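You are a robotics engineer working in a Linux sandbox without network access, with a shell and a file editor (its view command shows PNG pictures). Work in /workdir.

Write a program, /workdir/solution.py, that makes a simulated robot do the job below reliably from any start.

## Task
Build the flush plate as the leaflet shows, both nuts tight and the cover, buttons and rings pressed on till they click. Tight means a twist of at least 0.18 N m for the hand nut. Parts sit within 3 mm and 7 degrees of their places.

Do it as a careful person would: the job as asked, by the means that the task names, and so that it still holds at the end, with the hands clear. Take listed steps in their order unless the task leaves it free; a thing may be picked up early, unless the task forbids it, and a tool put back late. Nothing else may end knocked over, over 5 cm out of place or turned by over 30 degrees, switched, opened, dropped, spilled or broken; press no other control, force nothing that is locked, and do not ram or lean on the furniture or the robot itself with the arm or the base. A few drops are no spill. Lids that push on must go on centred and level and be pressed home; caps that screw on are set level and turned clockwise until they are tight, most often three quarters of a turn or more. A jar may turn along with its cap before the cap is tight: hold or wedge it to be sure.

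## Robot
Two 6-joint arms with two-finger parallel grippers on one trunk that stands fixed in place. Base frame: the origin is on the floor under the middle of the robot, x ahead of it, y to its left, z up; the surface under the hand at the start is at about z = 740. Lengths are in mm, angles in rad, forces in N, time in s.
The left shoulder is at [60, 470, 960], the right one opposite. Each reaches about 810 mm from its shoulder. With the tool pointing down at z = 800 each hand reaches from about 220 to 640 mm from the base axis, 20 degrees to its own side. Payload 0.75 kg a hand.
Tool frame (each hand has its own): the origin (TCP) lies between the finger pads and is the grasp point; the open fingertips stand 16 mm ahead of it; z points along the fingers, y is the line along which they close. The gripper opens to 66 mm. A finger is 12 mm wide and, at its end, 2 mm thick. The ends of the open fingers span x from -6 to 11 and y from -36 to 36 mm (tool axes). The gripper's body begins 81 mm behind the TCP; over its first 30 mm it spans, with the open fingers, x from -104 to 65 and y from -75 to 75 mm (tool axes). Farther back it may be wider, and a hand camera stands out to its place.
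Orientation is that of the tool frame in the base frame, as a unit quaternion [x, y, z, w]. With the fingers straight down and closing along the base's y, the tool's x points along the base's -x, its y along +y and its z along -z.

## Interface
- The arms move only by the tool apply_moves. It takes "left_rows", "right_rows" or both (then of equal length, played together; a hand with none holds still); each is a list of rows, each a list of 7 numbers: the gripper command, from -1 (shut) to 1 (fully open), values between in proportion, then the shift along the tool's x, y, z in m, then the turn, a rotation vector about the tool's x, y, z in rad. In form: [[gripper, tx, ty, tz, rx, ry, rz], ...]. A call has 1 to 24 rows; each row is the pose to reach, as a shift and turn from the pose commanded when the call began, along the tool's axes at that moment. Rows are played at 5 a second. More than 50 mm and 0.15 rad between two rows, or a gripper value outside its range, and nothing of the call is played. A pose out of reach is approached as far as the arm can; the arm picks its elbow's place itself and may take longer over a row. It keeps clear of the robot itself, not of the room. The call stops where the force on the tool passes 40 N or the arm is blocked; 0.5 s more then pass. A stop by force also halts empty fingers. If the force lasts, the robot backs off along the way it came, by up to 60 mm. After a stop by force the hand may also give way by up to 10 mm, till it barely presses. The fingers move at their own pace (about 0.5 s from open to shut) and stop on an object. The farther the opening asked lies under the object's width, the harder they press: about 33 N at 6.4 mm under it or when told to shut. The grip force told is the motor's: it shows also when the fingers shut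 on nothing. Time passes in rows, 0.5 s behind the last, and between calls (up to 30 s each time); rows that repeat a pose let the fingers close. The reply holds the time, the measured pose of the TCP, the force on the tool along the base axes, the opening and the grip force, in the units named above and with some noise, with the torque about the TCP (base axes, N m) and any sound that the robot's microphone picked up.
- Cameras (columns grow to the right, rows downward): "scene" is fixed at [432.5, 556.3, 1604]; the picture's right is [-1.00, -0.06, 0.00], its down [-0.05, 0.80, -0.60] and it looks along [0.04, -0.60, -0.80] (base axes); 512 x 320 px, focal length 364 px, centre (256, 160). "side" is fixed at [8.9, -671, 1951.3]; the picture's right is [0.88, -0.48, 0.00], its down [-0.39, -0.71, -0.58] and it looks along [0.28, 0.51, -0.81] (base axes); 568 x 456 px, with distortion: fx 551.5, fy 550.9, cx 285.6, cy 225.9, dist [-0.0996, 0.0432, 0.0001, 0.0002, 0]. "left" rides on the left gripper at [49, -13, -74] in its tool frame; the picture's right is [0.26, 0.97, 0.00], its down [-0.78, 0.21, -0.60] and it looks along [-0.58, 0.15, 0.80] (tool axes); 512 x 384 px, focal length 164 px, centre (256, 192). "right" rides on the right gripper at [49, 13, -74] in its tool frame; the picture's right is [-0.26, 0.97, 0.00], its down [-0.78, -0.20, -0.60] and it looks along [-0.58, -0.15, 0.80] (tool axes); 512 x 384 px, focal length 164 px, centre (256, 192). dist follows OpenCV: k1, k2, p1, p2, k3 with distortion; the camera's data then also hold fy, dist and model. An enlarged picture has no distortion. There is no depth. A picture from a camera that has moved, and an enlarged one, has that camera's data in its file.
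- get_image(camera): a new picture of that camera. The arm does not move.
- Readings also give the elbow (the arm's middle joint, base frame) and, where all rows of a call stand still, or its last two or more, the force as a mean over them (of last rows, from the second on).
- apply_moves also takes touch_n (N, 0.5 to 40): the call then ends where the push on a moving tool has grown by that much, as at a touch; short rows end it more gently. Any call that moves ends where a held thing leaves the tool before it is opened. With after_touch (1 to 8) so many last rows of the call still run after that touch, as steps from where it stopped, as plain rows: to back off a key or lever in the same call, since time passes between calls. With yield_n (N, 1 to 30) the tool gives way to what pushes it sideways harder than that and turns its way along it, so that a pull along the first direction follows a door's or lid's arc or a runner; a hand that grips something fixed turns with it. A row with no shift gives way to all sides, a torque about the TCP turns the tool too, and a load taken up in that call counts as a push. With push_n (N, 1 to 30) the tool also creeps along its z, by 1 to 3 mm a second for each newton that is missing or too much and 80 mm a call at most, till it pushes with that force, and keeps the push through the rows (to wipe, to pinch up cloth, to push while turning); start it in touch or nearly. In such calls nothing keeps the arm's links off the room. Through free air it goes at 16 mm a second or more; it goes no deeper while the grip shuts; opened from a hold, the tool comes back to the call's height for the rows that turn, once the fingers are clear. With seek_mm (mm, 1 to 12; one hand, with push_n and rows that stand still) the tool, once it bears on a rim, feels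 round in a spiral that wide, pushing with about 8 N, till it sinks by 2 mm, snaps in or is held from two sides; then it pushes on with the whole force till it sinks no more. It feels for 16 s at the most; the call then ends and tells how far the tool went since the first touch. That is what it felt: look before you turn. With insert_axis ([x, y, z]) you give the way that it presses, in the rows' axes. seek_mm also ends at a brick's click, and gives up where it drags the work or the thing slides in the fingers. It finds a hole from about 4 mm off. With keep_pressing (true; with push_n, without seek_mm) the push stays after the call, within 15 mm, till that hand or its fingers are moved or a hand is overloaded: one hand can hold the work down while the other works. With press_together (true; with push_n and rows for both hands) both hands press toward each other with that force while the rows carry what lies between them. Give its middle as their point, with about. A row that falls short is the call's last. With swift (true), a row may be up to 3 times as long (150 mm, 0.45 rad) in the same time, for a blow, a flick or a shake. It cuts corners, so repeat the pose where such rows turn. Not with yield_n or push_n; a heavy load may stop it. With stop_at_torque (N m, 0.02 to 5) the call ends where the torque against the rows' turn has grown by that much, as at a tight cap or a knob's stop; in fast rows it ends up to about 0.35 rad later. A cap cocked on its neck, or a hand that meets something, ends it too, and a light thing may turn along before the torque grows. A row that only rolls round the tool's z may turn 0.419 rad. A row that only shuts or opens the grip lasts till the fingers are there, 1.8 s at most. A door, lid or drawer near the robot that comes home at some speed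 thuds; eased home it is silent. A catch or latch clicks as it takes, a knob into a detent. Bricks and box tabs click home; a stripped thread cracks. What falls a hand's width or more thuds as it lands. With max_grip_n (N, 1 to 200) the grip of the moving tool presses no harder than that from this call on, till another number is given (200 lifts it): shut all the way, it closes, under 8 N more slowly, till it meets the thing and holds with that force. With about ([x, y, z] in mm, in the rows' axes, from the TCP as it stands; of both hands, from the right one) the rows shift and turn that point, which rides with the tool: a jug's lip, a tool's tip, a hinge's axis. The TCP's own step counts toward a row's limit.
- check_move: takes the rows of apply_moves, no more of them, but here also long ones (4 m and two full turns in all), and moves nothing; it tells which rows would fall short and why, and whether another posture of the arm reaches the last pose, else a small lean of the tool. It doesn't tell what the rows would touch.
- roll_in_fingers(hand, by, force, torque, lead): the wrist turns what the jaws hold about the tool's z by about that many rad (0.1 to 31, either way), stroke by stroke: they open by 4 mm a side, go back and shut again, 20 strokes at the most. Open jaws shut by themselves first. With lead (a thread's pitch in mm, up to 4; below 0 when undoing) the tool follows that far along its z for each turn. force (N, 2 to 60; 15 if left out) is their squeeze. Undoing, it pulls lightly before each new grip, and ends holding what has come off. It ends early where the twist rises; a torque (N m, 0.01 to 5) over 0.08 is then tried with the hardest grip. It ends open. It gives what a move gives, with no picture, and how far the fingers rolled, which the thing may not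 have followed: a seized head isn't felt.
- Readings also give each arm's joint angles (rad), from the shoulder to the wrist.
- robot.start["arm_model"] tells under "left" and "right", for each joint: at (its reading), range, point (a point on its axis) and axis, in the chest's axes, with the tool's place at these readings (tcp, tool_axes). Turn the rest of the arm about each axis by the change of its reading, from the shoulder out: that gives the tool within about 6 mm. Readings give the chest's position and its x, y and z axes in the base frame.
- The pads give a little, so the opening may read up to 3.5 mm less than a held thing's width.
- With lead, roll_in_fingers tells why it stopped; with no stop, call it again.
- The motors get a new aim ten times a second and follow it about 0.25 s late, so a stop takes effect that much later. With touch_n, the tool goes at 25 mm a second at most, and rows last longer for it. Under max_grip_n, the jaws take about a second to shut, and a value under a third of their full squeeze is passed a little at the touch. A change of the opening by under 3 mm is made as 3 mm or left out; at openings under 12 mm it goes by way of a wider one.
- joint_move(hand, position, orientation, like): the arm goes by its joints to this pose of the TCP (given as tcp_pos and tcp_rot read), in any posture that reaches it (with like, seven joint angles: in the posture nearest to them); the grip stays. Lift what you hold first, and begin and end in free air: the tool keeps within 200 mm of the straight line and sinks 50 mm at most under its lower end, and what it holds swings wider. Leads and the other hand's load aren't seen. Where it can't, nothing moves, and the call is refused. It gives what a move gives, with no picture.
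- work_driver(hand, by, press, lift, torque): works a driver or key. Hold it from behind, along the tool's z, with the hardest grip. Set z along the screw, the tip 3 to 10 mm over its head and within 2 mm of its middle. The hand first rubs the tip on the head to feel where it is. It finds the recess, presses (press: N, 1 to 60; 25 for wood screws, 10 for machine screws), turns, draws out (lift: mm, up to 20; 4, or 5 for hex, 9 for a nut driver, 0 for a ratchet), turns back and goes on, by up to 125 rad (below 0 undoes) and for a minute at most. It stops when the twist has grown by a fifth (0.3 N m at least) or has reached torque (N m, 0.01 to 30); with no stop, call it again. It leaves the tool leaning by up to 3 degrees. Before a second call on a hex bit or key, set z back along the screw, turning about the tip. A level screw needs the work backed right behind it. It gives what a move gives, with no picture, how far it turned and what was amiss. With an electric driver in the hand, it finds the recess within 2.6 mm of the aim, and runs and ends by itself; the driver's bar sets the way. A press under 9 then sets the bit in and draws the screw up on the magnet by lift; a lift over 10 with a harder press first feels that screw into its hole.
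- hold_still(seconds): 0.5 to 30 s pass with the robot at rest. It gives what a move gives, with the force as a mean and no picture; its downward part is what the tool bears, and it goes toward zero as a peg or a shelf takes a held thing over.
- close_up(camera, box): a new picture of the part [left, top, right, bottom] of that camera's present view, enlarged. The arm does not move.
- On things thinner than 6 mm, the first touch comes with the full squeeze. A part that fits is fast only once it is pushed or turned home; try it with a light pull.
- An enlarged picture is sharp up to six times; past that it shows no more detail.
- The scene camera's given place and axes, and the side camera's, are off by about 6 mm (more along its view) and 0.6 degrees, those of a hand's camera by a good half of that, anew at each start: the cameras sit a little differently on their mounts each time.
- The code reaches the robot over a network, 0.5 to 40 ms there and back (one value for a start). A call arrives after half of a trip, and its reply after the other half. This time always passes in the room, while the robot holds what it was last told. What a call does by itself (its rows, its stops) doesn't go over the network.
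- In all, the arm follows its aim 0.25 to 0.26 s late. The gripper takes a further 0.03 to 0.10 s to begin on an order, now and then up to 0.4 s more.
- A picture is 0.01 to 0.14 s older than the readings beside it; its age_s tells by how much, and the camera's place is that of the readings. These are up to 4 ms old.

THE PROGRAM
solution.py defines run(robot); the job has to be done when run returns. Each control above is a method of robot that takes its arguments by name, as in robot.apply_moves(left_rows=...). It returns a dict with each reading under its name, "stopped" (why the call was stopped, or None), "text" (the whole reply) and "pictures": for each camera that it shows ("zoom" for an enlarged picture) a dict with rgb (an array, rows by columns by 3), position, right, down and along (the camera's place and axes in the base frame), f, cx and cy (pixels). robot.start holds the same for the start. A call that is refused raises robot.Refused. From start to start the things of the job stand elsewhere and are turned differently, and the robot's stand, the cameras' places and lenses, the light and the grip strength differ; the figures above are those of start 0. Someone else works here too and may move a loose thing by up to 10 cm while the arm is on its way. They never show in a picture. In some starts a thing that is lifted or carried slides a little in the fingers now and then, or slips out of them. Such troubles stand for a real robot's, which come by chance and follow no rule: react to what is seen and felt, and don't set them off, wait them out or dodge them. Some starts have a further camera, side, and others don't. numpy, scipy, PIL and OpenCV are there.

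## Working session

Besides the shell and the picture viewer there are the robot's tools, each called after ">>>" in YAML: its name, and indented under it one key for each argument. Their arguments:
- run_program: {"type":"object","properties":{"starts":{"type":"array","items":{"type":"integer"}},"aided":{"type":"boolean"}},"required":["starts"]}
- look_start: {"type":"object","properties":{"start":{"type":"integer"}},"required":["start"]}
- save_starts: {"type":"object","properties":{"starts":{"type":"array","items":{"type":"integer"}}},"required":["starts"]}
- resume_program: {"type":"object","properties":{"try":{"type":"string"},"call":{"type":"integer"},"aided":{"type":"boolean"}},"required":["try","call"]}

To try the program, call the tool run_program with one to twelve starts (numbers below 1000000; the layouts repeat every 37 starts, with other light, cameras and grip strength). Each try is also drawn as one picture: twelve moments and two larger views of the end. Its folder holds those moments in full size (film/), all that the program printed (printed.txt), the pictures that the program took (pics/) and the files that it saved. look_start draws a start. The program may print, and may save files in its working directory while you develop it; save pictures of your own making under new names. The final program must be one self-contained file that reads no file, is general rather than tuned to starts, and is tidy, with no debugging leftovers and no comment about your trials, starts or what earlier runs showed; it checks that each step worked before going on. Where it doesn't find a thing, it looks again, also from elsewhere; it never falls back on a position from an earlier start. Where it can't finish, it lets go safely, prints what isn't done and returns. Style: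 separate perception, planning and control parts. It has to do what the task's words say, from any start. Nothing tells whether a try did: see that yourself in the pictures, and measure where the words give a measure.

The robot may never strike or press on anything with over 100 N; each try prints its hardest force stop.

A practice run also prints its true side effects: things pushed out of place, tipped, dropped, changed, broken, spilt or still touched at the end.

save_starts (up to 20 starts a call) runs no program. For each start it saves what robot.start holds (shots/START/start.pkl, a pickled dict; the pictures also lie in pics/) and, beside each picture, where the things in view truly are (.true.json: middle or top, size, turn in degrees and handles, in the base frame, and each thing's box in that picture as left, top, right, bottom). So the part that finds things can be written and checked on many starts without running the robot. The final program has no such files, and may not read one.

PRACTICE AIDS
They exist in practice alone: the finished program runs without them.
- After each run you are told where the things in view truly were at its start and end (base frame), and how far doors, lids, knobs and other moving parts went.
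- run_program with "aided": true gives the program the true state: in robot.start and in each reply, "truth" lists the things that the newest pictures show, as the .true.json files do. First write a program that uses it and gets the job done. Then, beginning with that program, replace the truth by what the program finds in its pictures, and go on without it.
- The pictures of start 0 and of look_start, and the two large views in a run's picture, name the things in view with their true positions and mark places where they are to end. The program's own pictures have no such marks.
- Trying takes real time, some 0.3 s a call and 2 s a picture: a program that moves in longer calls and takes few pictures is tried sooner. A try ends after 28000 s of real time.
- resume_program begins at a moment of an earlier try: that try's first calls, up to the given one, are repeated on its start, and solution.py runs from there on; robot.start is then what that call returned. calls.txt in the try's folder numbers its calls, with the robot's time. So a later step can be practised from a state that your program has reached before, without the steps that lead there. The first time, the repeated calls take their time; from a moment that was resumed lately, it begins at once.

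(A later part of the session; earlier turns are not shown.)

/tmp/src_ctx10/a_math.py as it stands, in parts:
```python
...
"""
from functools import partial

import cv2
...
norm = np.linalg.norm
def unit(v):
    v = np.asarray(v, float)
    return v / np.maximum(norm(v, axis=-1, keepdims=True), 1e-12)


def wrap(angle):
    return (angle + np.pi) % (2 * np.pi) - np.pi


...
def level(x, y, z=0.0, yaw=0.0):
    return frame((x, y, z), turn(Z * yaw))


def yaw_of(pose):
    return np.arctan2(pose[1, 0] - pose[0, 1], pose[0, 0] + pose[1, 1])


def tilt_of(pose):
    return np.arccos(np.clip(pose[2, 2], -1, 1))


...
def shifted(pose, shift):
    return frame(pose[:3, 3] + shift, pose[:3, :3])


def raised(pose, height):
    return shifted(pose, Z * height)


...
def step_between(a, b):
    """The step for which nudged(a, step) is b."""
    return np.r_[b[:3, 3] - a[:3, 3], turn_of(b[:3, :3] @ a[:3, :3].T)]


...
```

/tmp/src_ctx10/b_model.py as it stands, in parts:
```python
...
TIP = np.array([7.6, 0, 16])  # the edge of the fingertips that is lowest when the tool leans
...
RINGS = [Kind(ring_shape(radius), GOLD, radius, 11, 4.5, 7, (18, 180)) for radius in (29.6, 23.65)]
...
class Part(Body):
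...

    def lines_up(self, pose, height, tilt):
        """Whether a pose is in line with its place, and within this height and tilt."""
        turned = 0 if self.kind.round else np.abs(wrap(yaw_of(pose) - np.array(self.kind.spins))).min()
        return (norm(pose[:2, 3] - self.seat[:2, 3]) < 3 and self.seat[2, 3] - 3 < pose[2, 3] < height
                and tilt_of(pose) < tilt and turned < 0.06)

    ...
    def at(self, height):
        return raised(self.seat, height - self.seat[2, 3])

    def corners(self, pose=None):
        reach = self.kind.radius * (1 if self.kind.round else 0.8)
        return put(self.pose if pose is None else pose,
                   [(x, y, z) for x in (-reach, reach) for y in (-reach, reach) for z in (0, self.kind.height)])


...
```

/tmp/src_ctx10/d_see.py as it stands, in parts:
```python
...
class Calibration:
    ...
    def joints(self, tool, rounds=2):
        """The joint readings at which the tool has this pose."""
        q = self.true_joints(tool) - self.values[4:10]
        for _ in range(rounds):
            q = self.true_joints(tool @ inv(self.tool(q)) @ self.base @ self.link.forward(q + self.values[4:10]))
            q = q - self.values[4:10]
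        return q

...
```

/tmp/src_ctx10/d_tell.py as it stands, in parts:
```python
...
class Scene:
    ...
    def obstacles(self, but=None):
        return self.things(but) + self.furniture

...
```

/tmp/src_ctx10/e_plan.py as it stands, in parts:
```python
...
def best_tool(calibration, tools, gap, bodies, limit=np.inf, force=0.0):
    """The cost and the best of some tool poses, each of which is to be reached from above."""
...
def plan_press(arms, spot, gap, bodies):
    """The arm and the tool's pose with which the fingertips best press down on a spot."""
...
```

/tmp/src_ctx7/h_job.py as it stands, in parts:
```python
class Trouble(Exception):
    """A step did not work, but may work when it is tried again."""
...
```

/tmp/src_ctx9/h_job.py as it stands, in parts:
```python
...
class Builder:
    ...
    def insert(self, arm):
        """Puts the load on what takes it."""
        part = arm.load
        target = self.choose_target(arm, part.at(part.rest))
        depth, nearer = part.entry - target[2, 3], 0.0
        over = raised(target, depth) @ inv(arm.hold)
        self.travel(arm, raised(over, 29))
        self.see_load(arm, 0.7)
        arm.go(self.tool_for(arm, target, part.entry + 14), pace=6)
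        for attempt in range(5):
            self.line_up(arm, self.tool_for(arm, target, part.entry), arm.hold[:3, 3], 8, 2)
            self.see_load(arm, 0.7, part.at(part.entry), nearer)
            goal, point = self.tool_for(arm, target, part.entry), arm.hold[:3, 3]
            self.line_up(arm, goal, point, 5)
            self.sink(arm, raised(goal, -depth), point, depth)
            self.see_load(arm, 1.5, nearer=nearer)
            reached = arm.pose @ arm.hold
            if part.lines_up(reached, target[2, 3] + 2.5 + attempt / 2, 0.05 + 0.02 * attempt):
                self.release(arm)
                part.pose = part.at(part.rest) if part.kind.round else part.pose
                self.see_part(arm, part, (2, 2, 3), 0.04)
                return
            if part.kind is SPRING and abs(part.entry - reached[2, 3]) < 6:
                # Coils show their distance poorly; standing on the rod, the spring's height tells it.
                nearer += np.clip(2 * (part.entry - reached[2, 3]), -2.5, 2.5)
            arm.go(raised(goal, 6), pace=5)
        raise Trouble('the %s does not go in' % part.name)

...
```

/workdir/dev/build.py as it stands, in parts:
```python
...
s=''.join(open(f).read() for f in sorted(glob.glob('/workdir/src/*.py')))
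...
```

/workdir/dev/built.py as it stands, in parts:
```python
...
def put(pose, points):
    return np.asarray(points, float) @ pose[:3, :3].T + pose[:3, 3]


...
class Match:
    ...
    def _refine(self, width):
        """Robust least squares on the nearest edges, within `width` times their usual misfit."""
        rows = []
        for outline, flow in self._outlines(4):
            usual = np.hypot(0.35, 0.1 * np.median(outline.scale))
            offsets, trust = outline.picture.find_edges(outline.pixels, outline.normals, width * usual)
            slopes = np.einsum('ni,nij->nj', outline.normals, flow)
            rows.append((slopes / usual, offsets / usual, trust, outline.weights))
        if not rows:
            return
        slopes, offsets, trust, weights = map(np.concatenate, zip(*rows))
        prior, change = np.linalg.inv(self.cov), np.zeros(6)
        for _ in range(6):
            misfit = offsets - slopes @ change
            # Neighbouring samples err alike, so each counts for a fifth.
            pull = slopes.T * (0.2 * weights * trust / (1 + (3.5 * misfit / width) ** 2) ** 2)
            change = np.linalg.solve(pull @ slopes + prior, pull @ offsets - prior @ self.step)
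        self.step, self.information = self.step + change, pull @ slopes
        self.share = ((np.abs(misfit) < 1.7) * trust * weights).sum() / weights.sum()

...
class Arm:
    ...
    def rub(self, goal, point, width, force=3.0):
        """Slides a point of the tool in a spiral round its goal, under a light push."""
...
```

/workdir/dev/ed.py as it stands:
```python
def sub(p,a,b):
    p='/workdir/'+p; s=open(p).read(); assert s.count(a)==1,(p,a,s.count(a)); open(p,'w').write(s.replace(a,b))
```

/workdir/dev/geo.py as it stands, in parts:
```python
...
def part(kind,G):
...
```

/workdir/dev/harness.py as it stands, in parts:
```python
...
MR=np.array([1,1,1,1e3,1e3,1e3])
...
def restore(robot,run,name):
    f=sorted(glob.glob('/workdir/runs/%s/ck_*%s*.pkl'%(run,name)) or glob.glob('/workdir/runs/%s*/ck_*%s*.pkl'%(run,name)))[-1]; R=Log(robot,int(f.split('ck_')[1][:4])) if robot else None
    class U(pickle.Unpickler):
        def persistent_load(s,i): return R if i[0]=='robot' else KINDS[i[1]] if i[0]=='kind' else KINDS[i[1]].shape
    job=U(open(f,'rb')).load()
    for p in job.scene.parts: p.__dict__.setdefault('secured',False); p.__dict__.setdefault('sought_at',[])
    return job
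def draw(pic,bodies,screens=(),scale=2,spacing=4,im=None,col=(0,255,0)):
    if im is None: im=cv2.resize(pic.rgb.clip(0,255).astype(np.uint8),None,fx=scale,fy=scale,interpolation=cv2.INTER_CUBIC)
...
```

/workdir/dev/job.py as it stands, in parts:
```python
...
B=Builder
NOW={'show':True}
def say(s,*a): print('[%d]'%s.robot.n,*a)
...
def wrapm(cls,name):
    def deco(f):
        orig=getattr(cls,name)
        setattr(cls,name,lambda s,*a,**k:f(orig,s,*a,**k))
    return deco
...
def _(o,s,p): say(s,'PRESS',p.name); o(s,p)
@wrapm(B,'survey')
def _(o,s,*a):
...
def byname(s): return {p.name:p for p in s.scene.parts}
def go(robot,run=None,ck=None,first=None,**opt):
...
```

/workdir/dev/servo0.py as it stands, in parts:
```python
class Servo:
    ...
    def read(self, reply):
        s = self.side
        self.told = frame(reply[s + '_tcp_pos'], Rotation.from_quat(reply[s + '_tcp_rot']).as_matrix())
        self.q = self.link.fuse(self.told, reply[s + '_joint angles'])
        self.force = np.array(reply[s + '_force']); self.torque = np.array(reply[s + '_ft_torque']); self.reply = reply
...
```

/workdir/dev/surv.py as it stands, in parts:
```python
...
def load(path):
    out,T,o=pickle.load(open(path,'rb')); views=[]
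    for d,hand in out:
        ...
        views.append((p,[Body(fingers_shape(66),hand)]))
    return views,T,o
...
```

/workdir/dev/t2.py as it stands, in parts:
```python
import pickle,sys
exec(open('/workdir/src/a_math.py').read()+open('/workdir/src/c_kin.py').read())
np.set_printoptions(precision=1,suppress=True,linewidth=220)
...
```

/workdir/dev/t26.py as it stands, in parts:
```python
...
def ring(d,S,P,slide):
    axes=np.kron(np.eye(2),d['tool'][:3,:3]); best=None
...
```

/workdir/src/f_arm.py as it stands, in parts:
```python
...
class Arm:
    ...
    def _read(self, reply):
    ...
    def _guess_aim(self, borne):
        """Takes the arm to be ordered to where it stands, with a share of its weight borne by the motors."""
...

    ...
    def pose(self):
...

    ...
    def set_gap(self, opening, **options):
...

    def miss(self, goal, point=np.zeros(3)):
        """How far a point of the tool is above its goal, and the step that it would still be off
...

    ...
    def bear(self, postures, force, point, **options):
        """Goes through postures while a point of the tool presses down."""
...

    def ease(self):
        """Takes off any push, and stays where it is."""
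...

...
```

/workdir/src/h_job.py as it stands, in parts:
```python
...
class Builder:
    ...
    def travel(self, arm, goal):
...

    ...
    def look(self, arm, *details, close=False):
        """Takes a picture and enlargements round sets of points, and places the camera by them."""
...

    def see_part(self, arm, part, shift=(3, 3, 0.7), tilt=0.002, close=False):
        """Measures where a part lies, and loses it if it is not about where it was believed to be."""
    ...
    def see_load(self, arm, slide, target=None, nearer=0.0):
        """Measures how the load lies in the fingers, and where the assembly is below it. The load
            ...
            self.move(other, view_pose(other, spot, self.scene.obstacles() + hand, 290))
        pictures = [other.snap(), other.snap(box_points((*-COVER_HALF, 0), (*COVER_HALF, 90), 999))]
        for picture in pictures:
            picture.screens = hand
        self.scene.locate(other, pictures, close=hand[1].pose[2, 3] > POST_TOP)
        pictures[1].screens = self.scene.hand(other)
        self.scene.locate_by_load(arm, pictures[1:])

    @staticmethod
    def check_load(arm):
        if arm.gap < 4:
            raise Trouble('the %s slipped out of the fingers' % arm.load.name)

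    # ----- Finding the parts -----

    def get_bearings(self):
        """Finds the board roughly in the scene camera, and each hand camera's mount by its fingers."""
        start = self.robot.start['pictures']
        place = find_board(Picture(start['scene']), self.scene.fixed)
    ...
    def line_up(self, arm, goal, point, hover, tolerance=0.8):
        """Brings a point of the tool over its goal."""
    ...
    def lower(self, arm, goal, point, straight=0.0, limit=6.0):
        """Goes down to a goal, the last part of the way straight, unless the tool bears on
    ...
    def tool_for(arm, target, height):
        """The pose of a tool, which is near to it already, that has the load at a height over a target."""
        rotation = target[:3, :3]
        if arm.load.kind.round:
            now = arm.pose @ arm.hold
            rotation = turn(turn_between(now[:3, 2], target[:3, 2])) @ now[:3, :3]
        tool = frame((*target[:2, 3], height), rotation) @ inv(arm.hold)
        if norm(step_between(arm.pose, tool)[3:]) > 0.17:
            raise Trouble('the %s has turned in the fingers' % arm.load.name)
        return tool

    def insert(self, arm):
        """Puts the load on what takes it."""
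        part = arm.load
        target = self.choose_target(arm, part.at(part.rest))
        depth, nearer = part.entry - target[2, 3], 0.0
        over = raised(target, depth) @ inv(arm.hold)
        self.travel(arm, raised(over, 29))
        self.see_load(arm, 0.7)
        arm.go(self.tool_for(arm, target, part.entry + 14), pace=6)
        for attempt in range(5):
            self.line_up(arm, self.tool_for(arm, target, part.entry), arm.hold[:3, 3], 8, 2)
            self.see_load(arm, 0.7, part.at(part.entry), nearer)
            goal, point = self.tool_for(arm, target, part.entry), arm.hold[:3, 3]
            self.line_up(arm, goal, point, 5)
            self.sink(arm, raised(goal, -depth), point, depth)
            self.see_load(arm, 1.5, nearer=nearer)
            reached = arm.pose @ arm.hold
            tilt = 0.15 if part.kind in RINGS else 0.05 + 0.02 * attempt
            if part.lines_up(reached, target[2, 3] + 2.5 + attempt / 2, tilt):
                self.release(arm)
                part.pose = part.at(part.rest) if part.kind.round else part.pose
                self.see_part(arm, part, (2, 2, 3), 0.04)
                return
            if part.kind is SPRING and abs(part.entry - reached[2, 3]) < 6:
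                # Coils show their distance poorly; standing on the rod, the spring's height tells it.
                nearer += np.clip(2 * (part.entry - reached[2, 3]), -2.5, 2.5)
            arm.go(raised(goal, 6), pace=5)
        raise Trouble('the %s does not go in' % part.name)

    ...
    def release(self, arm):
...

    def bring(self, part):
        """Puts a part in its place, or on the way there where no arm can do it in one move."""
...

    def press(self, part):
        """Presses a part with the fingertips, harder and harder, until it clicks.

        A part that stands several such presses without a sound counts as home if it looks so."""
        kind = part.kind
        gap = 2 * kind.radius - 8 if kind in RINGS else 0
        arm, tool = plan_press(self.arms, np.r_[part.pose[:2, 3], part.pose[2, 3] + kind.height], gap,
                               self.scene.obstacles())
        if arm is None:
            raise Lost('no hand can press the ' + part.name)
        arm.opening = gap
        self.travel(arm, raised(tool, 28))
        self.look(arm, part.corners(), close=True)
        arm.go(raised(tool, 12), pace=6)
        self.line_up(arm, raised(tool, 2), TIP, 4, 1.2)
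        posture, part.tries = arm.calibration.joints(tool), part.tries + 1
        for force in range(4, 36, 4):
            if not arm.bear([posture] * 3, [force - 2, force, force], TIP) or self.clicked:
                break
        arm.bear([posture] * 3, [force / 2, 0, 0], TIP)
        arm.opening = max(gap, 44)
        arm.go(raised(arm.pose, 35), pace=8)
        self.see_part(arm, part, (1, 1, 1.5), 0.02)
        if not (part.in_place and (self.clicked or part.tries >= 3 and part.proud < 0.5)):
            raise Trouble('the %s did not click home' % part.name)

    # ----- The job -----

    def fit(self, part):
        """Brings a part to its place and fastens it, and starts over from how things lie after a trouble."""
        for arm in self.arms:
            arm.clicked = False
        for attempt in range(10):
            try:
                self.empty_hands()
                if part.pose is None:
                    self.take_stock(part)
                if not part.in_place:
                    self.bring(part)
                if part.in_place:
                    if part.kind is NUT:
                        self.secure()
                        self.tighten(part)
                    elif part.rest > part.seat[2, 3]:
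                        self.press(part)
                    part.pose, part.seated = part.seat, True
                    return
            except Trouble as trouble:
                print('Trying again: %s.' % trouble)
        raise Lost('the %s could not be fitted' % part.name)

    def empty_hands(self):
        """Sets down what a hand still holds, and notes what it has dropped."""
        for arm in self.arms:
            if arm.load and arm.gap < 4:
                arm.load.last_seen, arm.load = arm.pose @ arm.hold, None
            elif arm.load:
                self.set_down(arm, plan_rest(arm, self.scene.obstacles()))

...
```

```bash
cd /workdir/dev; export PYTHONPATH=$PYTHONPATH:.; python - <<'E'
from ed import sub
sub('src/a_math.py','from functools import partial\n','from contextlib import suppress\nfrom functools import partial\n')
m='src/b_model.py'
sub(m,'''    def lines_up(self, pose, height, tilt):
        """Whether a pose is in line with its place, and within this height and tilt."""
        turned = 0 if self.kind.round else np.abs(wrap(yaw_of(pose) - np.array(self.kind.spins))).min()
        return (norm(pose[:2, 3] - self.seat[:2, 3]) < 3 and self.seat[2, 3] - 3 < pose[2, 3] < height
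''','''    def round_button(self, pose):
        """Whether it is a ring that has its button in it at this pose, though it may have missed its hole."""
        return self.kind in RINGS and self.lines_up(pose, self.entry - 4, 0.3, 6)

    def lines_up(self, pose, height, tilt, shift=3.0):
        """Whether a pose is in line with its place, within this height, tilt and shift."""
        turned = 0 if self.kind.round else np.abs(wrap(yaw_of(pose) - np.array(self.kind.spins))).min()
        return (norm(pose[:2, 3] - self.seat[:2, 3]) < shift and self.seat[2, 3] - 3 < pose[2, 3] < height
''')
h='src/h_job.py'
sub(h,'''            tilt = 0.15 if part.kind in RINGS else 0.05 + 0.02 * attempt
            if part.lines_up(reached, target[2, 3] + 2.5 + attempt / 2, tilt):
                self.release(arm)
                part.pose = part.at(part.rest) if part.kind.round else part.pose
                self.see_part(arm, part, (2, 2, 3), 0.04)
                return
''','''            down = part.lines_up(reached, target[2, 3] + 2.5 + attempt / 2, 0.05 + 0.02 * attempt)
            if down or part.round_button(reached):  # lifted askew, a ring would pull its button out
                self.release(arm)
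                part.pose = part.at(part.rest) if down and part.kind.round else part.pose
                self.see_part(arm, part, (2, 2, 3), 0.04 if down else 0.08)
                return
''')
sub(h,'''    def press(self, part):
        """Presses a part with the fingertips, harder and harder, until it clicks.

        A part that stands several such presses without a sound counts as home if it looks so."""
        kind = part.kind
''','''    def hover(self, part):
        """Brings fingertips just over a part's top. Gives the arm, and the tool's pose on that top."""
        kind = part.kind
''')
sub(h,'''        self.line_up(arm, raised(tool, 2), TIP, 4, 1.2)
        posture,''','''        self.line_up(arm, raised(tool, 2), TIP, 4, 1.2)
        return arm, tool

    def coax(self, ring):
        """Slides a ring that has caught on the rim of its hole into it, under the fingertips."""
        arm, tool = self.hover(ring)
        height = self.lower(arm, tool, TIP, limit=3)
        arm.bear([arm.q] * 2, 4, TIP)
        arm.rub(shifted(tool, (*(ring.seat - ring.pose)[:2, 3], height)), TIP, 1.5, force=4)
        arm.ease()
        arm.go(raised(arm.pose, 35), pace=8)
        self.see_part(arm, ring, (2, 2, 3), 0.08)

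    def press(self, part):
        """Presses a part with the fingertips, harder and harder, until it clicks.

        A part that stands several such presses without a sound counts as home if it looks so."""
        arm, tool = self.hover(part)
        posture,''')
sub(h,"arm.opening = max(gap, 44)","arm.opening = max(arm.opening, 44)")
sub(h,'''                if not part.in_place:
                    self.bring(part)
''','''                if not part.in_place:
                    (self.coax if part.round_button(part.pose) else self.bring)(part)
''')
sub('dev/job.py','''@wrapm(B,'survey')''','''@wrapm(B,'coax')
def _(o,s,p): say(s,'COAX',p.name,p.pose[:3,3],'axis',p.pose[:2,2]*1e3); o(s,p)
@wrapm(Arm,'fix_aim')
def _(o,s):
    p=s.pose; o(s); print('   fix_aim',s.side,s.aim_known,step_between(p,s.pose)*MR)
@wrapm(B,'survey')''')
sub('dev/harness.py','''    return job
''','''    for a in job.arms:
        if robot and not hasattr(a,'aim_known'):
            a.link.low[2]=.12; a._read(robot.start if a.side+'_tcp_pos' in robot.start else robot.hold_still(seconds=.5)); a._guess_aim(1)
    return job
''')
E
python build.py; cd ..; cat runs/046*/solution.py; ls runs/044_start48/ck*
```

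```text
import sys,os; sys.path.insert(0,'/workdir/dev')
from job import *
import job
OFF=[np.zeros(3)]
lower0=B.lower
def lower(s,a,g,pt,*r,**k):
    if a.load and k.get('limit')==5 and g[2,3]>35: g=shifted(g,OFF[0]); OFF[0]=np.zeros(3)
    return lower0(s,a,g,pt,*r,**k)
B.lower=lower
class Again(Exception): pass
rel0=B.release
def release(s,a):
    if NOW.get('hold') and (a.pose@a.hold)[2,3]>35:
        print('RESULT',(a.pose@a.hold)[:3,3],tilt_of(a.pose@a.hold)); tell(s,a.load); a.go(raised(a.pose,25),pace=6); s.see_load(a,1.5); raise Again
    return rel0(s,a)
B.release=release
def first(s):
    for a in s.arms: a.link.low[2]=.12
    p=byname(s)['small trim ring']; NOW['hold']=1
    for k in range(9):
        t=k*2.4+1; OFF[0]=np.array([np.cos(t),np.sin(t),0])*(2 if k%2 else 1.2); print('TRIAL',k,OFF[0])
        try:
            a=[a for a in s.arms if a.load]
            if a: s.insert(a[0])
            else: s.bring(p)
        except Again: pass
        except Trouble as e: print('Trouble',e); s.empty_hands()
    NOW['hold']=0
    a=[a for a in s.arms if a.load][0]
    # pretend that the ring cannot be levelled
    import built
    pl=plan_rest(a,s.scene.obstacles()); pl=raised(pl,.5)@p.kind.grounded(0,np.radians(-45),a.hold[1,:3])
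    try: s.set_down(a,pl)
    except Trouble as e: print('Trouble',e)
    s.fit(p); raise KeyboardInterrupt
def run(robot):
    go(robot,run='044_start48',ck='fit_small_trim',first=first)
runs/044_start48/ck_0000_fit_cross_brace.pkl
runs/044_start48/ck_0084_fit_far_hand_nut.pkl
runs/044_start48/ck_0120_tighten_far_hand_nut.pkl
runs/044_start48/ck_0197_fit_near_hand_nut.pkl
runs/044_start48/ck_0231_tighten_near_hand_nut.pkl
runs/044_start48/ck_0315_fit_red_push_rod.pkl
runs/044_start48/ck_0353_fit_blue_push_rod.pkl
runs/044_start48/ck_0389_fit_spring_on_the_red_rod.pkl
runs/044_start48/ck_0431_fit_spring_on_the_blue_rod.pkl
runs/044_start48/ck_0465_inspect.pkl
runs/044_start48/ck_0474_fit_cover_plate.pkl
runs/044_start48/ck_0534_fit_large_flush_button.pkl
runs/044_start48/ck_0579_fit_small_flush_button.pkl
runs/044_start48/ck_0680_fit_large_trim_ring.pkl
runs/044_start48/ck_0729_fit_small_trim_ring.pkl
```

```bash
cd /workdir; cat > solution.py <<'E'
import sys,os; sys.path.insert(0,'/workdir/dev')
from job import *
OFF=[None]
sink0=B.sink
def sink(s,a,g,pt,depth):
    if OFF[0] is None: return sink0(s,a,g,pt,depth)
    s.lower(a,raised(g,7),pt,depth-7,limit=5)
    g=shifted(g,OFF[0]); s.line_up(a,raised(g,4),pt,2,.5); s.lower(a,g,pt,4,limit=5)
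    a.bear([a.q]*2,NOW['hard'],pt); a.ease(); OFF[0]=None
B.sink=sink
def retake(s,p,a,hold):
    tool=raised(p.at(42)@level(0,0,0,yaw_of(NOW['tool']@hold))@inv(hold),1.5); a.opening=2*p.kind.radius+10
    s.travel(a,raised(tool,30)); s.look(a,p.corners(),close=True); a.go(raised(tool,18),pace=6); s.line_up(a,raised(tool,11),PINCH,4,1); s.lower(a,tool,PINCH,11)
    a.set_gap(0); a.load,a.hold,p.pose=p,inv(a.pose)@p.at(42),None
    s.see_load(a,1.5); t=s.tool_for(a,p.at(42),43); a.go(t,raised(t,25),pace=3); s.see_load(a,1.5)
rel0=B.release
def release(s,a):
    if 'hold' not in NOW: NOW['hold']=a.hold.copy(); NOW['tool']=a.pose; NOW['arm']=a
    rel0(s,a)
B.release=release
def first(s):
    for name in ('large trim ring','small trim ring'):
        p=byname(s)[name]; NOW.pop('hold',0)
        for k in range(5):
            t=k*2.4+1; OFF[0]=np.array([np.cos(t),np.sin(t),0])*(2.8 if k%2 else 1.8); NOW['hard']=(3,10,10,3,8)[k]; print('TRIAL',k,OFF[0])
            try:
                if k: retake(s,p,NOW['arm'],NOW['hold']); s.insert(NOW['arm'])
                else: s.bring(p)
                for j in range(4):
                    if p.in_place or not p.round_button(p.pose): break
                    s.coax(p)
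                print('RESULT',j,p.in_place,p.pose[:3,3],tilt_of(p.pose))
                if not p.in_place: break
            except Trouble as e: print('Trouble',e); break
        s.fit(p)
    raise KeyboardInterrupt
def run(robot):
    go(robot,run='044_start48',ck='fit_large_trim',first=first)
E
```

```text
(no output)
```

>>> resume_program:
  try: "044_start48"
  call: 680
  aided: true

```text
start 48: the program ran to its end; ended at 1141 s after 230 calls; force stops 0; side effects: none; picture: runs/049_start48/film.png
truly, at the start (base frame, mm): cross brace middle [557.0, 305.0, 764.0], turned -90.0 degrees; red push rod middle [465.0, 279.0, 766.0], turned 2.0 degrees; return spring middle [480.0, 377.0, 756.0], turned -104.0 degrees; blue push rod middle [407.0, 316.0, 766.0], turned -49.0 degrees; return spring middle [330.0, 90.0, 756.0], turned -14.0 degrees; hand nut middle [440.0, 359.0, 757.0], turned 14.0 degrees; large flush button middle [315.0, -7.0, 761.0], turned 167.0 degrees; hand nut middle [343.0, 358.0, 757.0], turned -46.0 degrees; small flush button middle [289.0, -90.0, 761.0], turned -101.0 degrees; cover plate middle [446.0, -169.0, 767.0], turned -90.0 degrees; large trim ring middle [467.0, 230.0, 754.0], turned -90.0 degrees; small trim ring middle [291.0, -226.0, 754.0], turned 82.0 degrees; flush plate leaflet middle [584.0, -5.0, 897.0], turned -90.0 degrees; back plate middle [422.0, 65.0, 769.0], turned -90.0 degrees; flush plate board middle [452.0, 55.0, 749.0], turned -90.0 degrees; guest soap middle [335.0, -330.0, 751.0], turned -90.0 degrees
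truly, at the end (base frame, mm): cross brace middle [422.0, 65.0, 762.0], turned -90.0 degrees; red push rod middle [423.0, 107.0, 774.0], turned -26.0 degrees; return spring middle [422.0, 23.0, 774.0], turned -144.0 degrees; blue push rod middle [422.0, 22.0, 774.0], turned -43.0 degrees; return spring middle [423.0, 107.0, 774.0], turned -2.0 degrees; hand nut middle [465.0, 65.0, 775.0], turned -92.0 degrees; large flush button middle [424.0, 106.0, 793.0], turned 161.0 degrees; hand nut middle [381.0, 65.0, 775.0], turned -135.0 degrees; small flush button middle [422.0, 22.0, 793.0], turned -64.0 degrees; cover plate middle [423.0, 65.0, 777.0], turned -90.0 degrees; large trim ring middle [425.0, 106.0, 799.0], turned -75.0 degrees; small trim ring middle [292.0, -227.0, 754.0], turned 83.0 degrees; back plate middle [423.0, 65.0, 769.0], turned -90.0 degrees; flush plate board middle [453.0, 54.0, 749.0], turned -90.0 degrees; flush plate leaflet middle [585.0, -5.0, 897.0], turned -90.0 degrees; guest soap middle [335.0, -330.0, 751.0], turned -90.0 degrees
truly, parts that move: green guest tray left inner wall turns from 90 (shut) to 0 (open) degrees: -0 at the start, -0 to -0 on the way, -0 at the end; green guest tray left front ear turns from 90 (shut) to 0 (open) degrees: -0 at the start, -0 to -0 on the way, -0 at the end
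Traceback (most recent call last):
  File "/workdir/dev/job.py", line 133, in go
    if first: first(s)
              ~~~~~^^^
  File "solution.py", line 35, in first
    s.fit(p)
    ~~~~~^^^
  File "/workdir/dev/job.py", line 19, in <lambda>
    setattr(cls,name,lambda s,*a,**k:f(orig,s,*a,**k))
                                     ~^^^^^^^^^^^^^^^
  File "/workdir/dev/job.py", line 122, in _
    if not NOW.get('goon'): return o(s,p)
                                   ~^^^^^
  File "/workdir/dev/built.py", line 2059, in fit
    raise Lost('the %s could not be fitted' % part.name)
built.Lost: the large trim ring could not be fitted
 calls 910 MB 146
```

```bash
cd /workdir; cut -c1-170 runs/049*/o.txt | head -120
```

```text
TRIAL 0 [0.97 1.51 0.  ]
[680] TAKE large trim ring left tilt 5 w 59.2 cost 1.0 from [ 45.41 165.27  -0.07] to [ 0. 42. 44.]
   fix_aim left True [ 0.1   0.01  0.81 -0.26  0.2   0.1 ]
[684]   part large trim ring [-0.27 -0.92 -0.52 -0.81 -0.25  0.  ] share 0.84 n 0 [ 45.14 164.35  -0.59]
     truth large trim ring [ 46. 164.   5.] yaw -90.0 tilt 0 [ 0. 11.]
[686]     up 1 h 6.8 [  1.    -0.51   0.    -6.79 -12.26  -2.86]
[689]     low 3 h -0.5 [-0.12  0.07  0.   -7.86 -2.76  5.96] Fz 3.0
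[693]   held [ 0.6  -0.04  0.16  2.7  -8.05 -0.21] share 0.85 n 0 at [ 45.41 164.2   23.21] axis [-0.22  9.49] gap 57.8
[696]   held [-0.01  0.01  0.08 -1.99 -1.73  0.15] share 0.87 n 0 at [-1.8  41.28 85.7 ] axis [-9.27 -3.2 ] gap 57.8
[698]     up 1 h 7.8 [ 0.29 -0.33  0.   -5.14 -9.88 -6.77]
      locate left [-0.6   0.21 -0.76 -1.45 -3.23  0.75] share 0.80 n 0 tries 1
[701]   held [ 0.01 -0.02 -0.09  0.72  3.46 -0.07] share 0.88 n 0 at [ 2.19 40.72 64.02] axis [1.81 2.6 ] gap 57.8
[701]     up 0 h 8.0 [ -0.56  -0.35   0.    -8.49 -12.9   -0.  ]
[704]     low 3 h -2.0 [  1.42  -1.65   0.    -3.82 -11.13  -0.85] Fz 3.0
[709]     up 5 h 4.0 [-0.17 -0.52  0.   -8.04 -9.98  3.2 ]
[712]     low 3 h 1.2 [-0.95  1.58  0.   -2.57 -6.92 -1.74] Fz 7.6
[716]   held [ 0.13 -0.02 -0.08 -3.55 -7.52  0.22] share 0.90 n 0 at [ 3.7 41.  46.2] axis [-3.38  2.43] gap 57.8
[720]   part large trim ring [  -0.78    0.42   -2.59  -41.63 -198.96    0.  ] share 0.74 n 0 [ 4.01 41.19 43.73]
     truth large trim ring [ 4. 41. 49.] yaw -75.0 tilt 12 [36. 63.]
[720] COAX large trim ring [ 4.01 41.19 43.73] axis [-200.9    43.76]
      locate left [ 0.74  0.13 -0.41  3.28 -0.26 -0.6 ] share 0.58 n 0 tries 1
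[726]     up 2 h 4.0 [ 0.7  -0.03  0.   -9.88 -8.76 -0.59]
[728]     low 2 h 0.9 [ 0.09  0.93  0.   -8.8  -8.35  2.72] Fz 3.5
        rub 1.5 h -0.6 Fz 5.1
[734]   part large trim ring [ -1.1   -0.02   0.03 -12.85  14.29  -1.28] share 0.82 n 0 [ 2.83 41.1  43.75]
     truth large trim ring [ 3. 41. 49.] yaw -76.0 tilt 11 [36. 63.]
[734] COAX large trim ring [ 2.83 41.1  43.75] axis [-186.83   56.59]
      locate left [-0.28  0.02 -0.43  0.47  0.52  1.15] share 0.63 n 0 tries 1
[740]     up 2 h 3.9 [ 0.54 -0.45  0.   -9.02 -8.57 -0.78]
[743]     low 3 h 0.3 [-0.55  0.58  0.   -5.59 -7.09 -3.98] Fz 4.2
        rub 1.5 h -0.4 Fz 5.9
[749]   part large trim ring [ 0.2   0.04 -0.39  1.6  -0.02  0.12] share 0.81 n 0 [ 3.03 41.14 43.36]
     truth large trim ring [ 3. 41. 49.] yaw -75.0 tilt 11 [36. 63.]
[749] COAX large trim ring [ 3.03 41.14 43.36] axis [-186.85   55.  ]
      locate left [ 0.21 -0.13 -0.35  0.59  0.14  0.66] share 0.60 n 0 tries 1
[755]     up 2 h 4.7 [  0.16  -0.3    0.   -10.16 -10.07   1.4 ]
[758]     low 3 h 1.4 [-1.05  1.45  0.   -4.39 -2.72  1.83] Fz 4.1
        rub 1.5 h -0.8 Fz 6.0
[764]   part large trim ring [ 0.17  0.08  0.16  1.17 -1.51  0.12] share 0.81 n 0 [ 3.21 41.23 43.52]
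     truth large trim ring [ 3. 41. 49.] yaw -75.0 tilt 11 [36. 63.]
[764] COAX large trim ring [ 3.21 41.23 43.52] axis [-188.34   53.84]
      locate left [ 0.07 -0.13 -0.43  0.78  0.08  0.14] share 0.62 n 0 tries 1
[770]     up 2 h 3.7 [-0.05 -0.79  0.   -9.01 -7.87 -3.95]
[772]     low 2 h 1.5 [-1.52  0.35  0.   -6.38 -1.73 -2.75] Fz 4.2
        rub 1.5 h -1.1 Fz 5.8
[778]   part large trim ring [ 0.09 -0.14  0.13  0.23  1.79 -0.02] share 0.81 n 0 [ 3.29 41.09 43.65]
     truth large trim ring [ 3. 41. 49.] yaw -75.0 tilt 11 [36. 63.]
RESULT 3 False [ 3.29 41.09 43.65] 0.19537338121690268
[778] FIT large trim ring cpu 12 08:13:28 clock None
[778] COAX large trim ring [ 3.29 41.09 43.65] axis [-186.58   53.62]
      locate left [ 0.13 -0.22 -0.27  0.75 -0.82  2.98] share 0.64 n 0 tries 1
[784]     up 2 h 3.3 [-0.82  0.25  0.   -5.79 -5.75  0.07]
[786]     low 2 h 0.7 [ 0.02 -0.44  0.   -7.21 -2.69  1.47] Fz 7.9
        rub 1.5 h -0.3 Fz 6.5
[792]   part large trim ring [ 0.28  0.09 -0.04  3.58  7.68  0.1 ] share 0.81 n 0 [ 3.53 41.2  43.6 ]
     truth large trim ring [ 3. 41. 50.] yaw -76.0 tilt 11 [37. 62.]
[792] COAX large trim ring [ 3.53 41.2  43.6 ] axis [-179.05   50.09]
      locate left [-0.12  0.02 -0.13  0.66 -0.    1.02] share 0.64 n 0 tries 1
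[798]     up 2 h 4.2 [  0.27  -0.55   0.   -11.97 -11.16   1.93]
[799]     low 1 h 4.3 [-1.46  1.23  0.   -0.64 -0.28  1.09] Fz 3.7
        rub 1.5 h -3.9 Fz 3.4
[805]   part large trim ring [-0.    0.01  0.14  1.21 -2.71  0.14] share 0.80 n 0 [ 3.54 41.22 43.74]
     truth large trim ring [ 3. 41. 49.] yaw -76.0 tilt 11 [37. 62.]
[805] COAX large trim ring [ 3.54 41.22 43.74] axis [-181.71   48.87]
      locate left [ 0.07 -0.21 -0.34  0.15 -0.32  0.6 ] share 0.65 n 0 tries 1
[811]     up 2 h 4.0 [ -0.19  -0.8    0.   -11.01  -5.38  -3.41]
[813]     low 2 h 1.0 [-0.28  0.79  0.   -5.38 -5.62  4.79] Fz 1.6
        rub 1.5 h -0.6 Fz 5.8
[819]   part large trim ring [-0.02 -0.08 -0.04 -6.04 -2.25 -0.39] share 0.80 n 0 [ 3.53 41.11 43.71]
     truth large trim ring [ 3. 41. 49.] yaw -76.0 tilt 11 [36. 63.]
[819] COAX large trim ring [ 3.53 41.11 43.71] axis [-183.9    54.87]
      locate left [ 0.08 -0.11 -0.15  0.69 -0.35  0.41] share 0.62 n 0 tries 1
[826]     up 3 h 1.6 [-0.23  0.14  0.   -8.56 -8.59  0.59]
[827]     low 1 h 2.9 [-1.85  1.83  0.   -0.28 -0.05  1.63] Fz 4.1
        rub 1.5 h -2.7 Fz 5.7
[833]   part large trim ring [ 0.07  0.03 -0.19  1.22 -0.63  0.1 ] share 0.80 n 0 [ 3.61 41.15 43.52]
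     truth large trim ring [ 3. 41. 49.] yaw -76.0 tilt 11 [36. 63.]
[833] COAX large trim ring [ 3.61 41.15 43.52] axis [-184.52   53.65]
      locate left [ 0.08 -0.09 -0.    0.26 -0.42  0.38] share 0.64 n 0 tries 1
[839]     up 2 h 2.3 [ 0.01 -0.72  0.   -9.13 -9.79 -1.15]
[840]     low 1 h 2.0 [-0.63  0.25  0.   -6.25 -6.43  4.77] Fz 3.3
        rub 1.5 h -1.6 Fz 6.5
[846]   part large trim ring [-0.07  0.01  0.12 -0.7  -1.97 -0.01] share 0.79 n 0 [ 3.54 41.15 43.65]
     truth large trim ring [ 3. 41. 49.] yaw -76.0 tilt 11 [36. 63.]
[846] COAX large trim ring [ 3.54 41.15 43.65] axis [-186.45   54.34]
      locate left [ 0.07  0.07 -0.36  0.41 -0.16  0.57] share 0.64 n 0 tries 1
[851]     up 1 h 4.2 [-0.09 -0.33  0.   -6.31 -4.24 -0.83]
[852]     low 1 h 0.9 [ 0.53 -1.18  0.   -9.68 -8.66 -7.11] Fz 3.0
        rub 1.5 h -0.6 Fz 5.5
[858]   part large trim ring [-0.04  0.08  0.    6.04  8.83  0.26] share 0.80 n 0 [ 3.45 41.26 43.64]
     truth large trim ring [ 3. 41. 50.] yaw -76.0 tilt 11 [37. 62.]
[858] COAX large trim ring [ 3.45 41.26 43.64] axis [-177.79   48.37]
      locate left [ 0.16 -0.22 -0.54  0.25 -0.21  0.51] share 0.66 n 0 tries 1
[864]     up 2 h 5.5 [  0.62   0.38   0.    -6.16 -11.83  -2.1 ]
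[866]     low 2 h 0.9 [-1.2  -0.25  0.   -9.07 -3.38 -1.09] Fz 3.6
        rub 1.5 h -0.4 Fz 7.5
[872]   part large trim ring [-0.05 -0.04 -0.1  -1.44  6.17 -0.22] share 0.79 n 0 [ 3.37 41.22 43.53]
     truth large trim ring [ 3. 41. 50.] yaw -76.0 tilt 10 [37. 62.]
[872] COAX large trim ring [ 3.37 41.22 43.53] axis [-171.71   49.82]
      locate left [ 0.22 -0.07 -0.09  0.63 -0.26  0.5 ] share 0.64 n 0 tries 1
[878]     up 2 h 2.2 [ 0.22 -0.84  0.   -4.69 -4.56 -5.5 ]
[879]     low 1 h 1.2 [  0.03  -0.87   0.   -11.84  -8.33  -1.53] Fz 3.7
        rub 1.5 h -0.6 Fz 6.4
[885]   part large trim ring [-0.01  0.02  0.08 -0.03 -1.6   0.03] share 0.78 n 0 [ 3.36 41.24 43.62]
     truth large trim ring [ 3. 41. 50.] yaw -76.0 tilt 11 [37. 62.]
[885] COAX large trim ring [ 3.36 41.24 43.62] axis [-173.28   49.85]
      locate left [ 0.1  -0.16 -0.39  0.21  0.13  0.5 ] share 0.65 n 0 tries 1
[890]     up 1 h 4.5 [  0.71  -0.29   0.    -5.19 -10.8   -6.3 ]
[892]     low 2 h 1.2 [-1.88  0.21  0.   -4.68  1.62 -2.29] Fz 5.4
        rub 1.5 h -0.3 Fz 5.7
[898]   part large trim ring [ 0.04 -0.15  0.01 -4.99 -3.32 -0.28] share 0.78 n 0 [ 3.42 41.06 43.63]
     truth large trim ring [ 3. 41. 50.] yaw -75.0 tilt 11 [37. 62.]
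[898] COAX large trim ring [ 3.42 41.06 43.63] axis [-176.53   54.8 ]
      locate left [-0.01 -0.27  0.01  0.34 -0.81  1.05] share 0.65 n 0 tries 1
[903]     up 1 h 5.8 [-0.49  0.16  0.   -4.26 -4.2  -0.09]
[904]     low 1 h 1.3 [-0.55  1.07  0.   -0.93 -4.43  2.33] Fz 2.5
        rub 1.5 h -0.7 Fz 5.6
[910]   part large trim ring [-0.03  0.07  0.35  4.27  7.82  0.13] share 0.79 n 0 [ 3.35 41.15 43.98]
     truth large trim ring [ 3. 41. 50.] yaw -75.0 tilt 10 [37. 62.]
Traceback (most recent call last):
```

```bash
cd /workdir/dev; export PYTHONPATH=$PYTHONPATH:.; python - <<'E'
from ed import sub
h='src/h_job.py'
sub(h,'''    @staticmethod
    def tool_for(arm, target, height):
''','''    def tool_for(self, arm, target, height):
''')
sub(h,'''        if norm(step_between(arm.pose, tool)[3:]) > 0.17:
            raise Trouble('the %s has turned in the fingers' % arm.load.name)
''','''        turned = norm(step_between(arm.pose, tool)[3:])
        if turned > 0.3 or turned > 0.12 and best_tool(arm.calibration, [raised(tool, 5)], arm.gap,
                                                       self.scene.obstacles())[1] is None:
            raise Trouble('the %s has turned in the fingers' % arm.load.name)
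''')
sub(h,'''            down = part.lines_up(reached, target[2, 3] + 2.5 + attempt / 2, 0.05 + 0.02 * attempt)
            if down or part.round_button(reached):  # lifted askew, a ring would pull its button out
                self.release(arm)
                part.pose = part.at(part.rest) if down and part.kind.round else part.pose
                self.see_part(arm, part, (2, 2, 3), 0.04 if down else 0.08)
                return
''','''            if part.lines_up(reached, target[2, 3] + 2.5 + attempt / 2, 0.05 + 0.02 * attempt):
                self.release(arm)
                part.pose = part.at(part.rest) if part.kind.round else part.pose
                self.see_part(arm, part, (2, 2, 3), 0.04)
                return
''')
sub(h,'''            arm.go(raised(goal, 6), pace=5)
''','''            # Drawn back askew, a part would jam and pull along what it is on.
            squared = self.tool_for(arm, target, reached[2, 3] + 2)
            arm.go(squared, raised(squared, max(0, part.entry + 4 - reached[2, 3])), pace=5)
''')
sub(h,'''    def hover(self, part):
        """Brings fingertips just over a part's top. Gives the arm, and the tool's pose on that top."""
        kind = part.kind
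        gap = 2 * kind.radius - 8 if kind in RINGS else 0
        arm, tool = plan_press(self.arms, np.r_[part.pose[:2, 3], part.pose[2, 3] + kind.height], gap,
                               self.scene.obstacles())
''','''    def hover(self, part, spot, gap):
        """Brings fingertips just over a spot on a part. Gives the arm, and the tool's pose on that spot."""
        arm, tool = plan_press(self.arms, spot, gap, self.scene.obstacles())
''')
sub(h,'''        """Slides a ring that has caught on the rim of its hole into it, under the fingertips."""
        arm, tool = self.hover(ring)
        height = self.lower(arm, tool, TIP, limit=3)
        arm.bear([arm.q] * 2, 4, TIP)
        arm.rub(shifted(tool, (*(ring.seat - ring.pose)[:2, 3], height)), TIP, 1.5, force=4)
        arm.ease()
        arm.go(raised(arm.pose, 35), pace=8)
''','''        """Presses level a ring that has caught on the rim of its hole, and slides it in."""
        off = (ring.pose - ring.seat)[:3, 3] * (1, 1, 0)
        rim = unit((off - 20 * ring.pose[:3, 2]) @ ring.pose[:3, :2]) * (ring.kind.radius - 3)
        arm, tool = self.hover(ring, put(ring.pose, (*rim, ring.kind.height)), 0)
        self.lower(arm, tool, TIP, limit=3)
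        arm.bear([arm.calibration.joints(tool)] * 3, 6, TIP)
        arm.rub(shifted(tool, Z * arm.miss(tool, TIP)[0] - off), TIP, 1.5, force=4)
        arm.ease()
        arm.go(raised(arm.pose, 35), pace=8)
        arm.set_gap(44)
''')
sub(h,'''        arm, tool = self.hover(part)
''','''        gap = 2 * part.kind.radius - 8 if part.kind in RINGS else 0
        arm, tool = self.hover(part, part.pose[:3, 3] + Z * part.kind.height, gap)
''')
sub(h,"arm.opening = max(arm.opening, 44)","arm.opening = max(gap, 44)")
sub(h,'''            elif arm.load:
                self.set_down''','''            elif (ring := arm.load) and ring.round_button(arm.pose @ arm.hold):
                self.release(arm)
                self.see_part(arm, ring, (2, 2, 3), 0.08)
            elif arm.load:
                self.set_down''')
E
python build.py; cd ..; python - <<'E'
s=open('solution.py').read()
s=s.replace("a.ease(); OFF[0]=None","a.ease(); OFF[0]=None\n    if NOW['drop']: s.see_load(a,1.5); raise Again")
s=s.replace("OFF=[None]","OFF=[None]\nclass Again(Exception): pass")
s=s.replace("""                if k: retake(s,p,NOW['arm'],NOW['hold']); s.insert(NOW['arm'])
                else: s.bring(p)
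""","""                try:
                    if k: retake(s,p,NOW['arm'],NOW['hold']); s.insert(NOW['arm'])
                    else: s.bring(p)
                except Again: s.empty_hands()
""").replace("print('TRIAL',k,OFF[0])","NOW['drop']=k<4; print('TRIAL',k,OFF[0])").replace("range(5)","range(6)").replace("(3,10,10,3,8)","(3,10,10,3,14,14)").replace("2.8 if k%2 else 1.8","2.3 if k%2 else 1.5")
s=s.replace("        s.fit(p)\n","        if p.in_place: s.fit(p)\n        else: p.seated=True\n")
open('solution.py','w').write(s)
E
```

```text
(no output)
```

>>> resume_program:
  try: "044_start48"
  call: 680
  aided: true

```text
start 48: the program ran to its end; ended at 921 s after 39 calls; force stops 0; side effects: none; picture: runs/050_start48/film.png
truly, at the start (base frame, mm): cross brace middle [557.0, 305.0, 764.0], turned -90.0 degrees; red push rod middle [465.0, 279.0, 766.0], turned 2.0 degrees; return spring middle [480.0, 377.0, 756.0], turned -104.0 degrees; blue push rod middle [407.0, 316.0, 766.0], turned -49.0 degrees; return spring middle [330.0, 90.0, 756.0], turned -14.0 degrees; hand nut middle [440.0, 359.0, 757.0], turned 14.0 degrees; large flush button middle [315.0, -7.0, 761.0], turned 167.0 degrees; hand nut middle [343.0, 358.0, 757.0], turned -46.0 degrees; small flush button middle [289.0, -90.0, 761.0], turned -101.0 degrees; cover plate middle [446.0, -169.0, 767.0], turned -90.0 degrees; large trim ring middle [467.0, 230.0, 754.0], turned -90.0 degrees; small trim ring middle [291.0, -226.0, 754.0], turned 82.0 degrees; flush plate leaflet middle [584.0, -5.0, 897.0], turned -90.0 degrees; back plate middle [422.0, 65.0, 769.0], turned -90.0 degrees; flush plate board middle [452.0, 55.0, 749.0], turned -90.0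 degrees; guest soap middle [335.0, -330.0, 751.0], turned -90.0 degrees
truly, at the end (base frame, mm): cross brace middle [423.0, 65.0, 762.0], turned -90.0 degrees; return spring middle [423.0, 23.0, 774.0], turned -144.0 degrees; large flush button middle [423.0, 107.0, 793.0], turned 162.0 degrees; small flush button middle [423.0, 22.0, 793.0], turned -65.0 degrees; cover plate middle [423.0, 65.0, 777.0], turned -90.0 degrees; large trim ring middle [423.0, 106.0, 797.0], turned -75.0 degrees; small trim ring middle [293.0, -227.0, 754.0], turned 83.0 degrees; back plate middle [423.0, 65.0, 769.0], turned -90.0 degrees; flush plate board middle [453.0, 54.0, 749.0], turned -90.0 degrees; flush plate leaflet middle [585.0, -6.0, 897.0], turned -90.0 degrees; guest soap middle [335.0, -330.0, 751.0], turned -90.0 degrees; green guest tray left front ear middle [322.0, -458.0, 741.0], turned to -0.0 degrees (shut 90.0, open 0.0); green guest tray left inner wall middle [398.0, -412.0, 741.0], turned to -0.0 degrees (shut 90.0, open 0.0); lip balm tin middle [418.0, -330.0, 750.0], turned -90.0 degrees; green guest tray left wall top middle [398.0, -435.0, 741.0], turned to -0.0 degrees (shut 90.0, open 0.0); green guest tray left outer wall middle [398.0, -458.0, 741.0], turned to 0.0 degrees (shut 90.0, open 0.0)
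truly, parts that move: green guest tray left front ear turns from 90 (shut) to 0 (open) degrees: -0 at the start, -0 to -0 on the way, -0 at the end; green guest tray left inner wall turns from 90 (shut) to 0 (open) degrees: -0 at the start, -0 to -0 on the way, -0 at the end; green guest tray left wall top turns from 90 (shut) to 0 (open) degrees: -0 at the start, -0 to -0 on the way, -0 at the end; green guest tray left outer wall turns from 90 (shut) to 0 (open) degrees: 0 at the start, 0 to 0 on the way, 0 at the end; green guest tray left back ear turns from 90 (shut) to 0 (open) degrees: 0 at the start, 0 to 0 on the way, 0 at the end
Traceback (most recent call last):
  File "/workdir/dev/job.py", line 133, in go
    if first: first(s)
              ~~~~~^^^
  File "solution.py", line 30, in first
    if k: retake(s,p,NOW['arm'],NOW['hold']); s.insert(NOW['arm'])
          ~~~~~~^^^^^^^^^^^^^^^^^^^^^^^^^^^^
  File "solution.py", line 15, in retake
    s.travel(a,raised(tool,30)); s.look(a,p.corners(),close=True); a.go(raised(tool,18),pace=6); s.line_up(a,raised(tool,11),PINCH,4,1); s.lower(a,tool,PINCH,11)
    ~~~~~~~~^^^^^^^^^^^^^^^^^^^
  File "/workdir/dev/built.py", line 1645, in travel
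    self.move(arm, goal)
    ~~~~~~~~~^^^^^^^^^^^
  File "/workdir/dev/built.py", line 1658, in move
    if not arm.follow(route(arm.calibration, arm.pose, goal, points, self.scene.obstacles()), rest=1):
           ~~~~~~~~~~^^^^^^^^^^^^^^^^^^^^^^^^^^^^^^^^^^^^^^^^^^^^^^^^^^^^^^^^^^^^^^^^^^^^^^^^^^^^^^^^
  File "/workdir/dev/job.py", line 19, in <lambda>
    setattr(cls,name,lambda s,*a,**k:f(orig,s,*a,**k))
                                     ~^^^^^^^^^^^^^^^
  File "/workdir/dev/job.py", line 116, in _
    return o(s,postures,*r,**k)
  File "/workdir/dev/built.py", line 1515, in follow
    if not self.send(orders + orders[-1:] * rest, **options):
           ~~~~~~~~~^^^^^^^^^^^^^^^^^^^^^^^^^^^^^^^^^^^^^^^^
  File "/workdir/dev/built.py", line 1490, in send
    self._read(self.robot.apply_moves(**{self.side + '_rows': rows}, **options))
               ~~~~~~~~~~~~~~~~~~~~~~^^^^^^^^^^^^^^^^^^^^^^^^^^^^^^^^^^^^^^^^^^
  File "/workdir/dev/harness.py", line 20, in g
    r=f(**kw); s._t(r); c=dict(r)
Refused: 1.0969696969696972 is not a number from -1 to 1
 calls 718 MB 135
```

```bash
cd /workdir; grep -v "locate\|  up " runs/050*/o.txt | cut -c1-150 | head -220
```

```text
TRIAL 0 [0.81 1.26 0.  ]
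[680] TAKE large trim ring left tilt 5 w 59.2 cost 1.0 from [ 45.41 165.27  -0.07] to [ 0. 42. 44.]
   fix_aim left True [-0.12 -0.09  0.6  -1.11  0.86  0.17]
[684]   part large trim ring [-0.14 -0.8  -0.32 -0.85 -0.45  0.  ] share 0.86 n 0 [ 45.27 164.46  -0.39]
     truth large trim ring [ 46. 164.   5.] yaw -90.0 tilt 0 [ 0. 11.]
[689]     low 3 h -0.5 [-0.17  0.22  0.   -5.66 -8.67 -0.36] Fz 3.1
[693]   held [ 0.17 -0.06  0.16 -4.2  -5.83  0.26] share 0.85 n 0 at [ 45.87 164.08  22.51] axis [0.83 5.34] gap 57.8
[696]   held [ 0.   -0.02  0.06 -1.82 -1.09  0.12] share 0.85 n 0 at [-1.35 41.18 85.13] axis [ 2.5  -2.58] gap 57.8
[701]   held [ 0.    0.01 -0.05  0.57  2.65 -0.03] share 0.88 n 0 at [ 1.67 40.85 63.99] axis [ 2.18 -2.  ] gap 57.8
[703]     low 2 h 0.8 [  1.7   -1.87   0.    -5.98 -14.83  -0.08] Fz 3.2
[710]     low 2 h 0.5 [-0.1   1.01  0.   -0.11 -4.36 -0.08] Fz 4.7
[714]   held [  0.18  -0.01  -0.07  -4.26 -55.99   0.12] share 0.87 n 0 at [ 0.51 41.77 43.17] axis [-35.29  35.25] gap 57.8
[718]   part large trim ring [ 0.32 -0.41 -0.75 58.92 84.36 -0.  ] share 0.62 n 0 [ 0.36 41.68 42.42]
     truth large trim ring [ 1. 41. 48.] yaw -75.0 tilt 0 [42. 53.]
RESULT 0 True [ 0.36 41.68 42.42] 0.054464596978768084
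TRIAL 1 [-2.22 -0.59  0.  ]
Traceback (most recent call last):
  File "/workdir/dev/job.py", line 133, in go
    if first: first(s)
              ~~~~~^^^
  File "solution.py", line 30, in first
    if k: retake(s,p,NOW['arm'],NOW['hold']); s.insert(NOW['arm'])
          ~~~~~~^^^^^^^^^^^^^^^^^^^^^^^^^^^^
  File "solution.py", line 15, in retake
    s.travel(a,raised(tool,30)); s.look(a,p.corners(),close=True); a.go(raised(tool,18),pace=6); s.line_up(a,raised(tool,11),PINCH,4,1); s.lower(a,too
    ~~~~~~~~^^^^^^^^^^^^^^^^^^^
  File "/workdir/dev/built.py", line 1645, in travel
    self.move(arm, goal)
    ~~~~~~~~~^^^^^^^^^^^
  File "/workdir/dev/built.py", line 1658, in move
    if not arm.follow(route(arm.calibration, arm.pose, goal, points, self.scene.obstacles()), rest=1):
           ~~~~~~~~~~^^^^^^^^^^^^^^^^^^^^^^^^^^^^^^^^^^^^^^^^^^^^^^^^^^^^^^^^^^^^^^^^^^^^^^^^^^^^^^^^
  File "/workdir/dev/job.py", line 19, in <lambda>
    setattr(cls,name,lambda s,*a,**k:f(orig,s,*a,**k))
                                     ~^^^^^^^^^^^^^^^
  File "/workdir/dev/job.py", line 116, in _
    return o(s,postures,*r,**k)
  File "/workdir/dev/built.py", line 1515, in follow
    if not self.send(orders + orders[-1:] * rest, **options):
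           ~~~~~~~~~^^^^^^^^^^^^^^^^^^^^^^^^^^^^^^^^^^^^^^^^
  File "/workdir/dev/built.py", line 1490, in send
    self._read(self.robot.apply_moves(**{self.side + '_rows': rows}, **options))
               ~~~~~~~~~~~~~~~~~~~~~~^^^^^^^^^^^^^^^^^^^^^^^^^^^^^^^^^^^^^^^^^^
  File "/workdir/dev/harness.py", line 20, in g
    r=f(**kw); s._t(r); c=dict(r)
Refused: 1.0969696969696972 is not a number from -1 to 1
```

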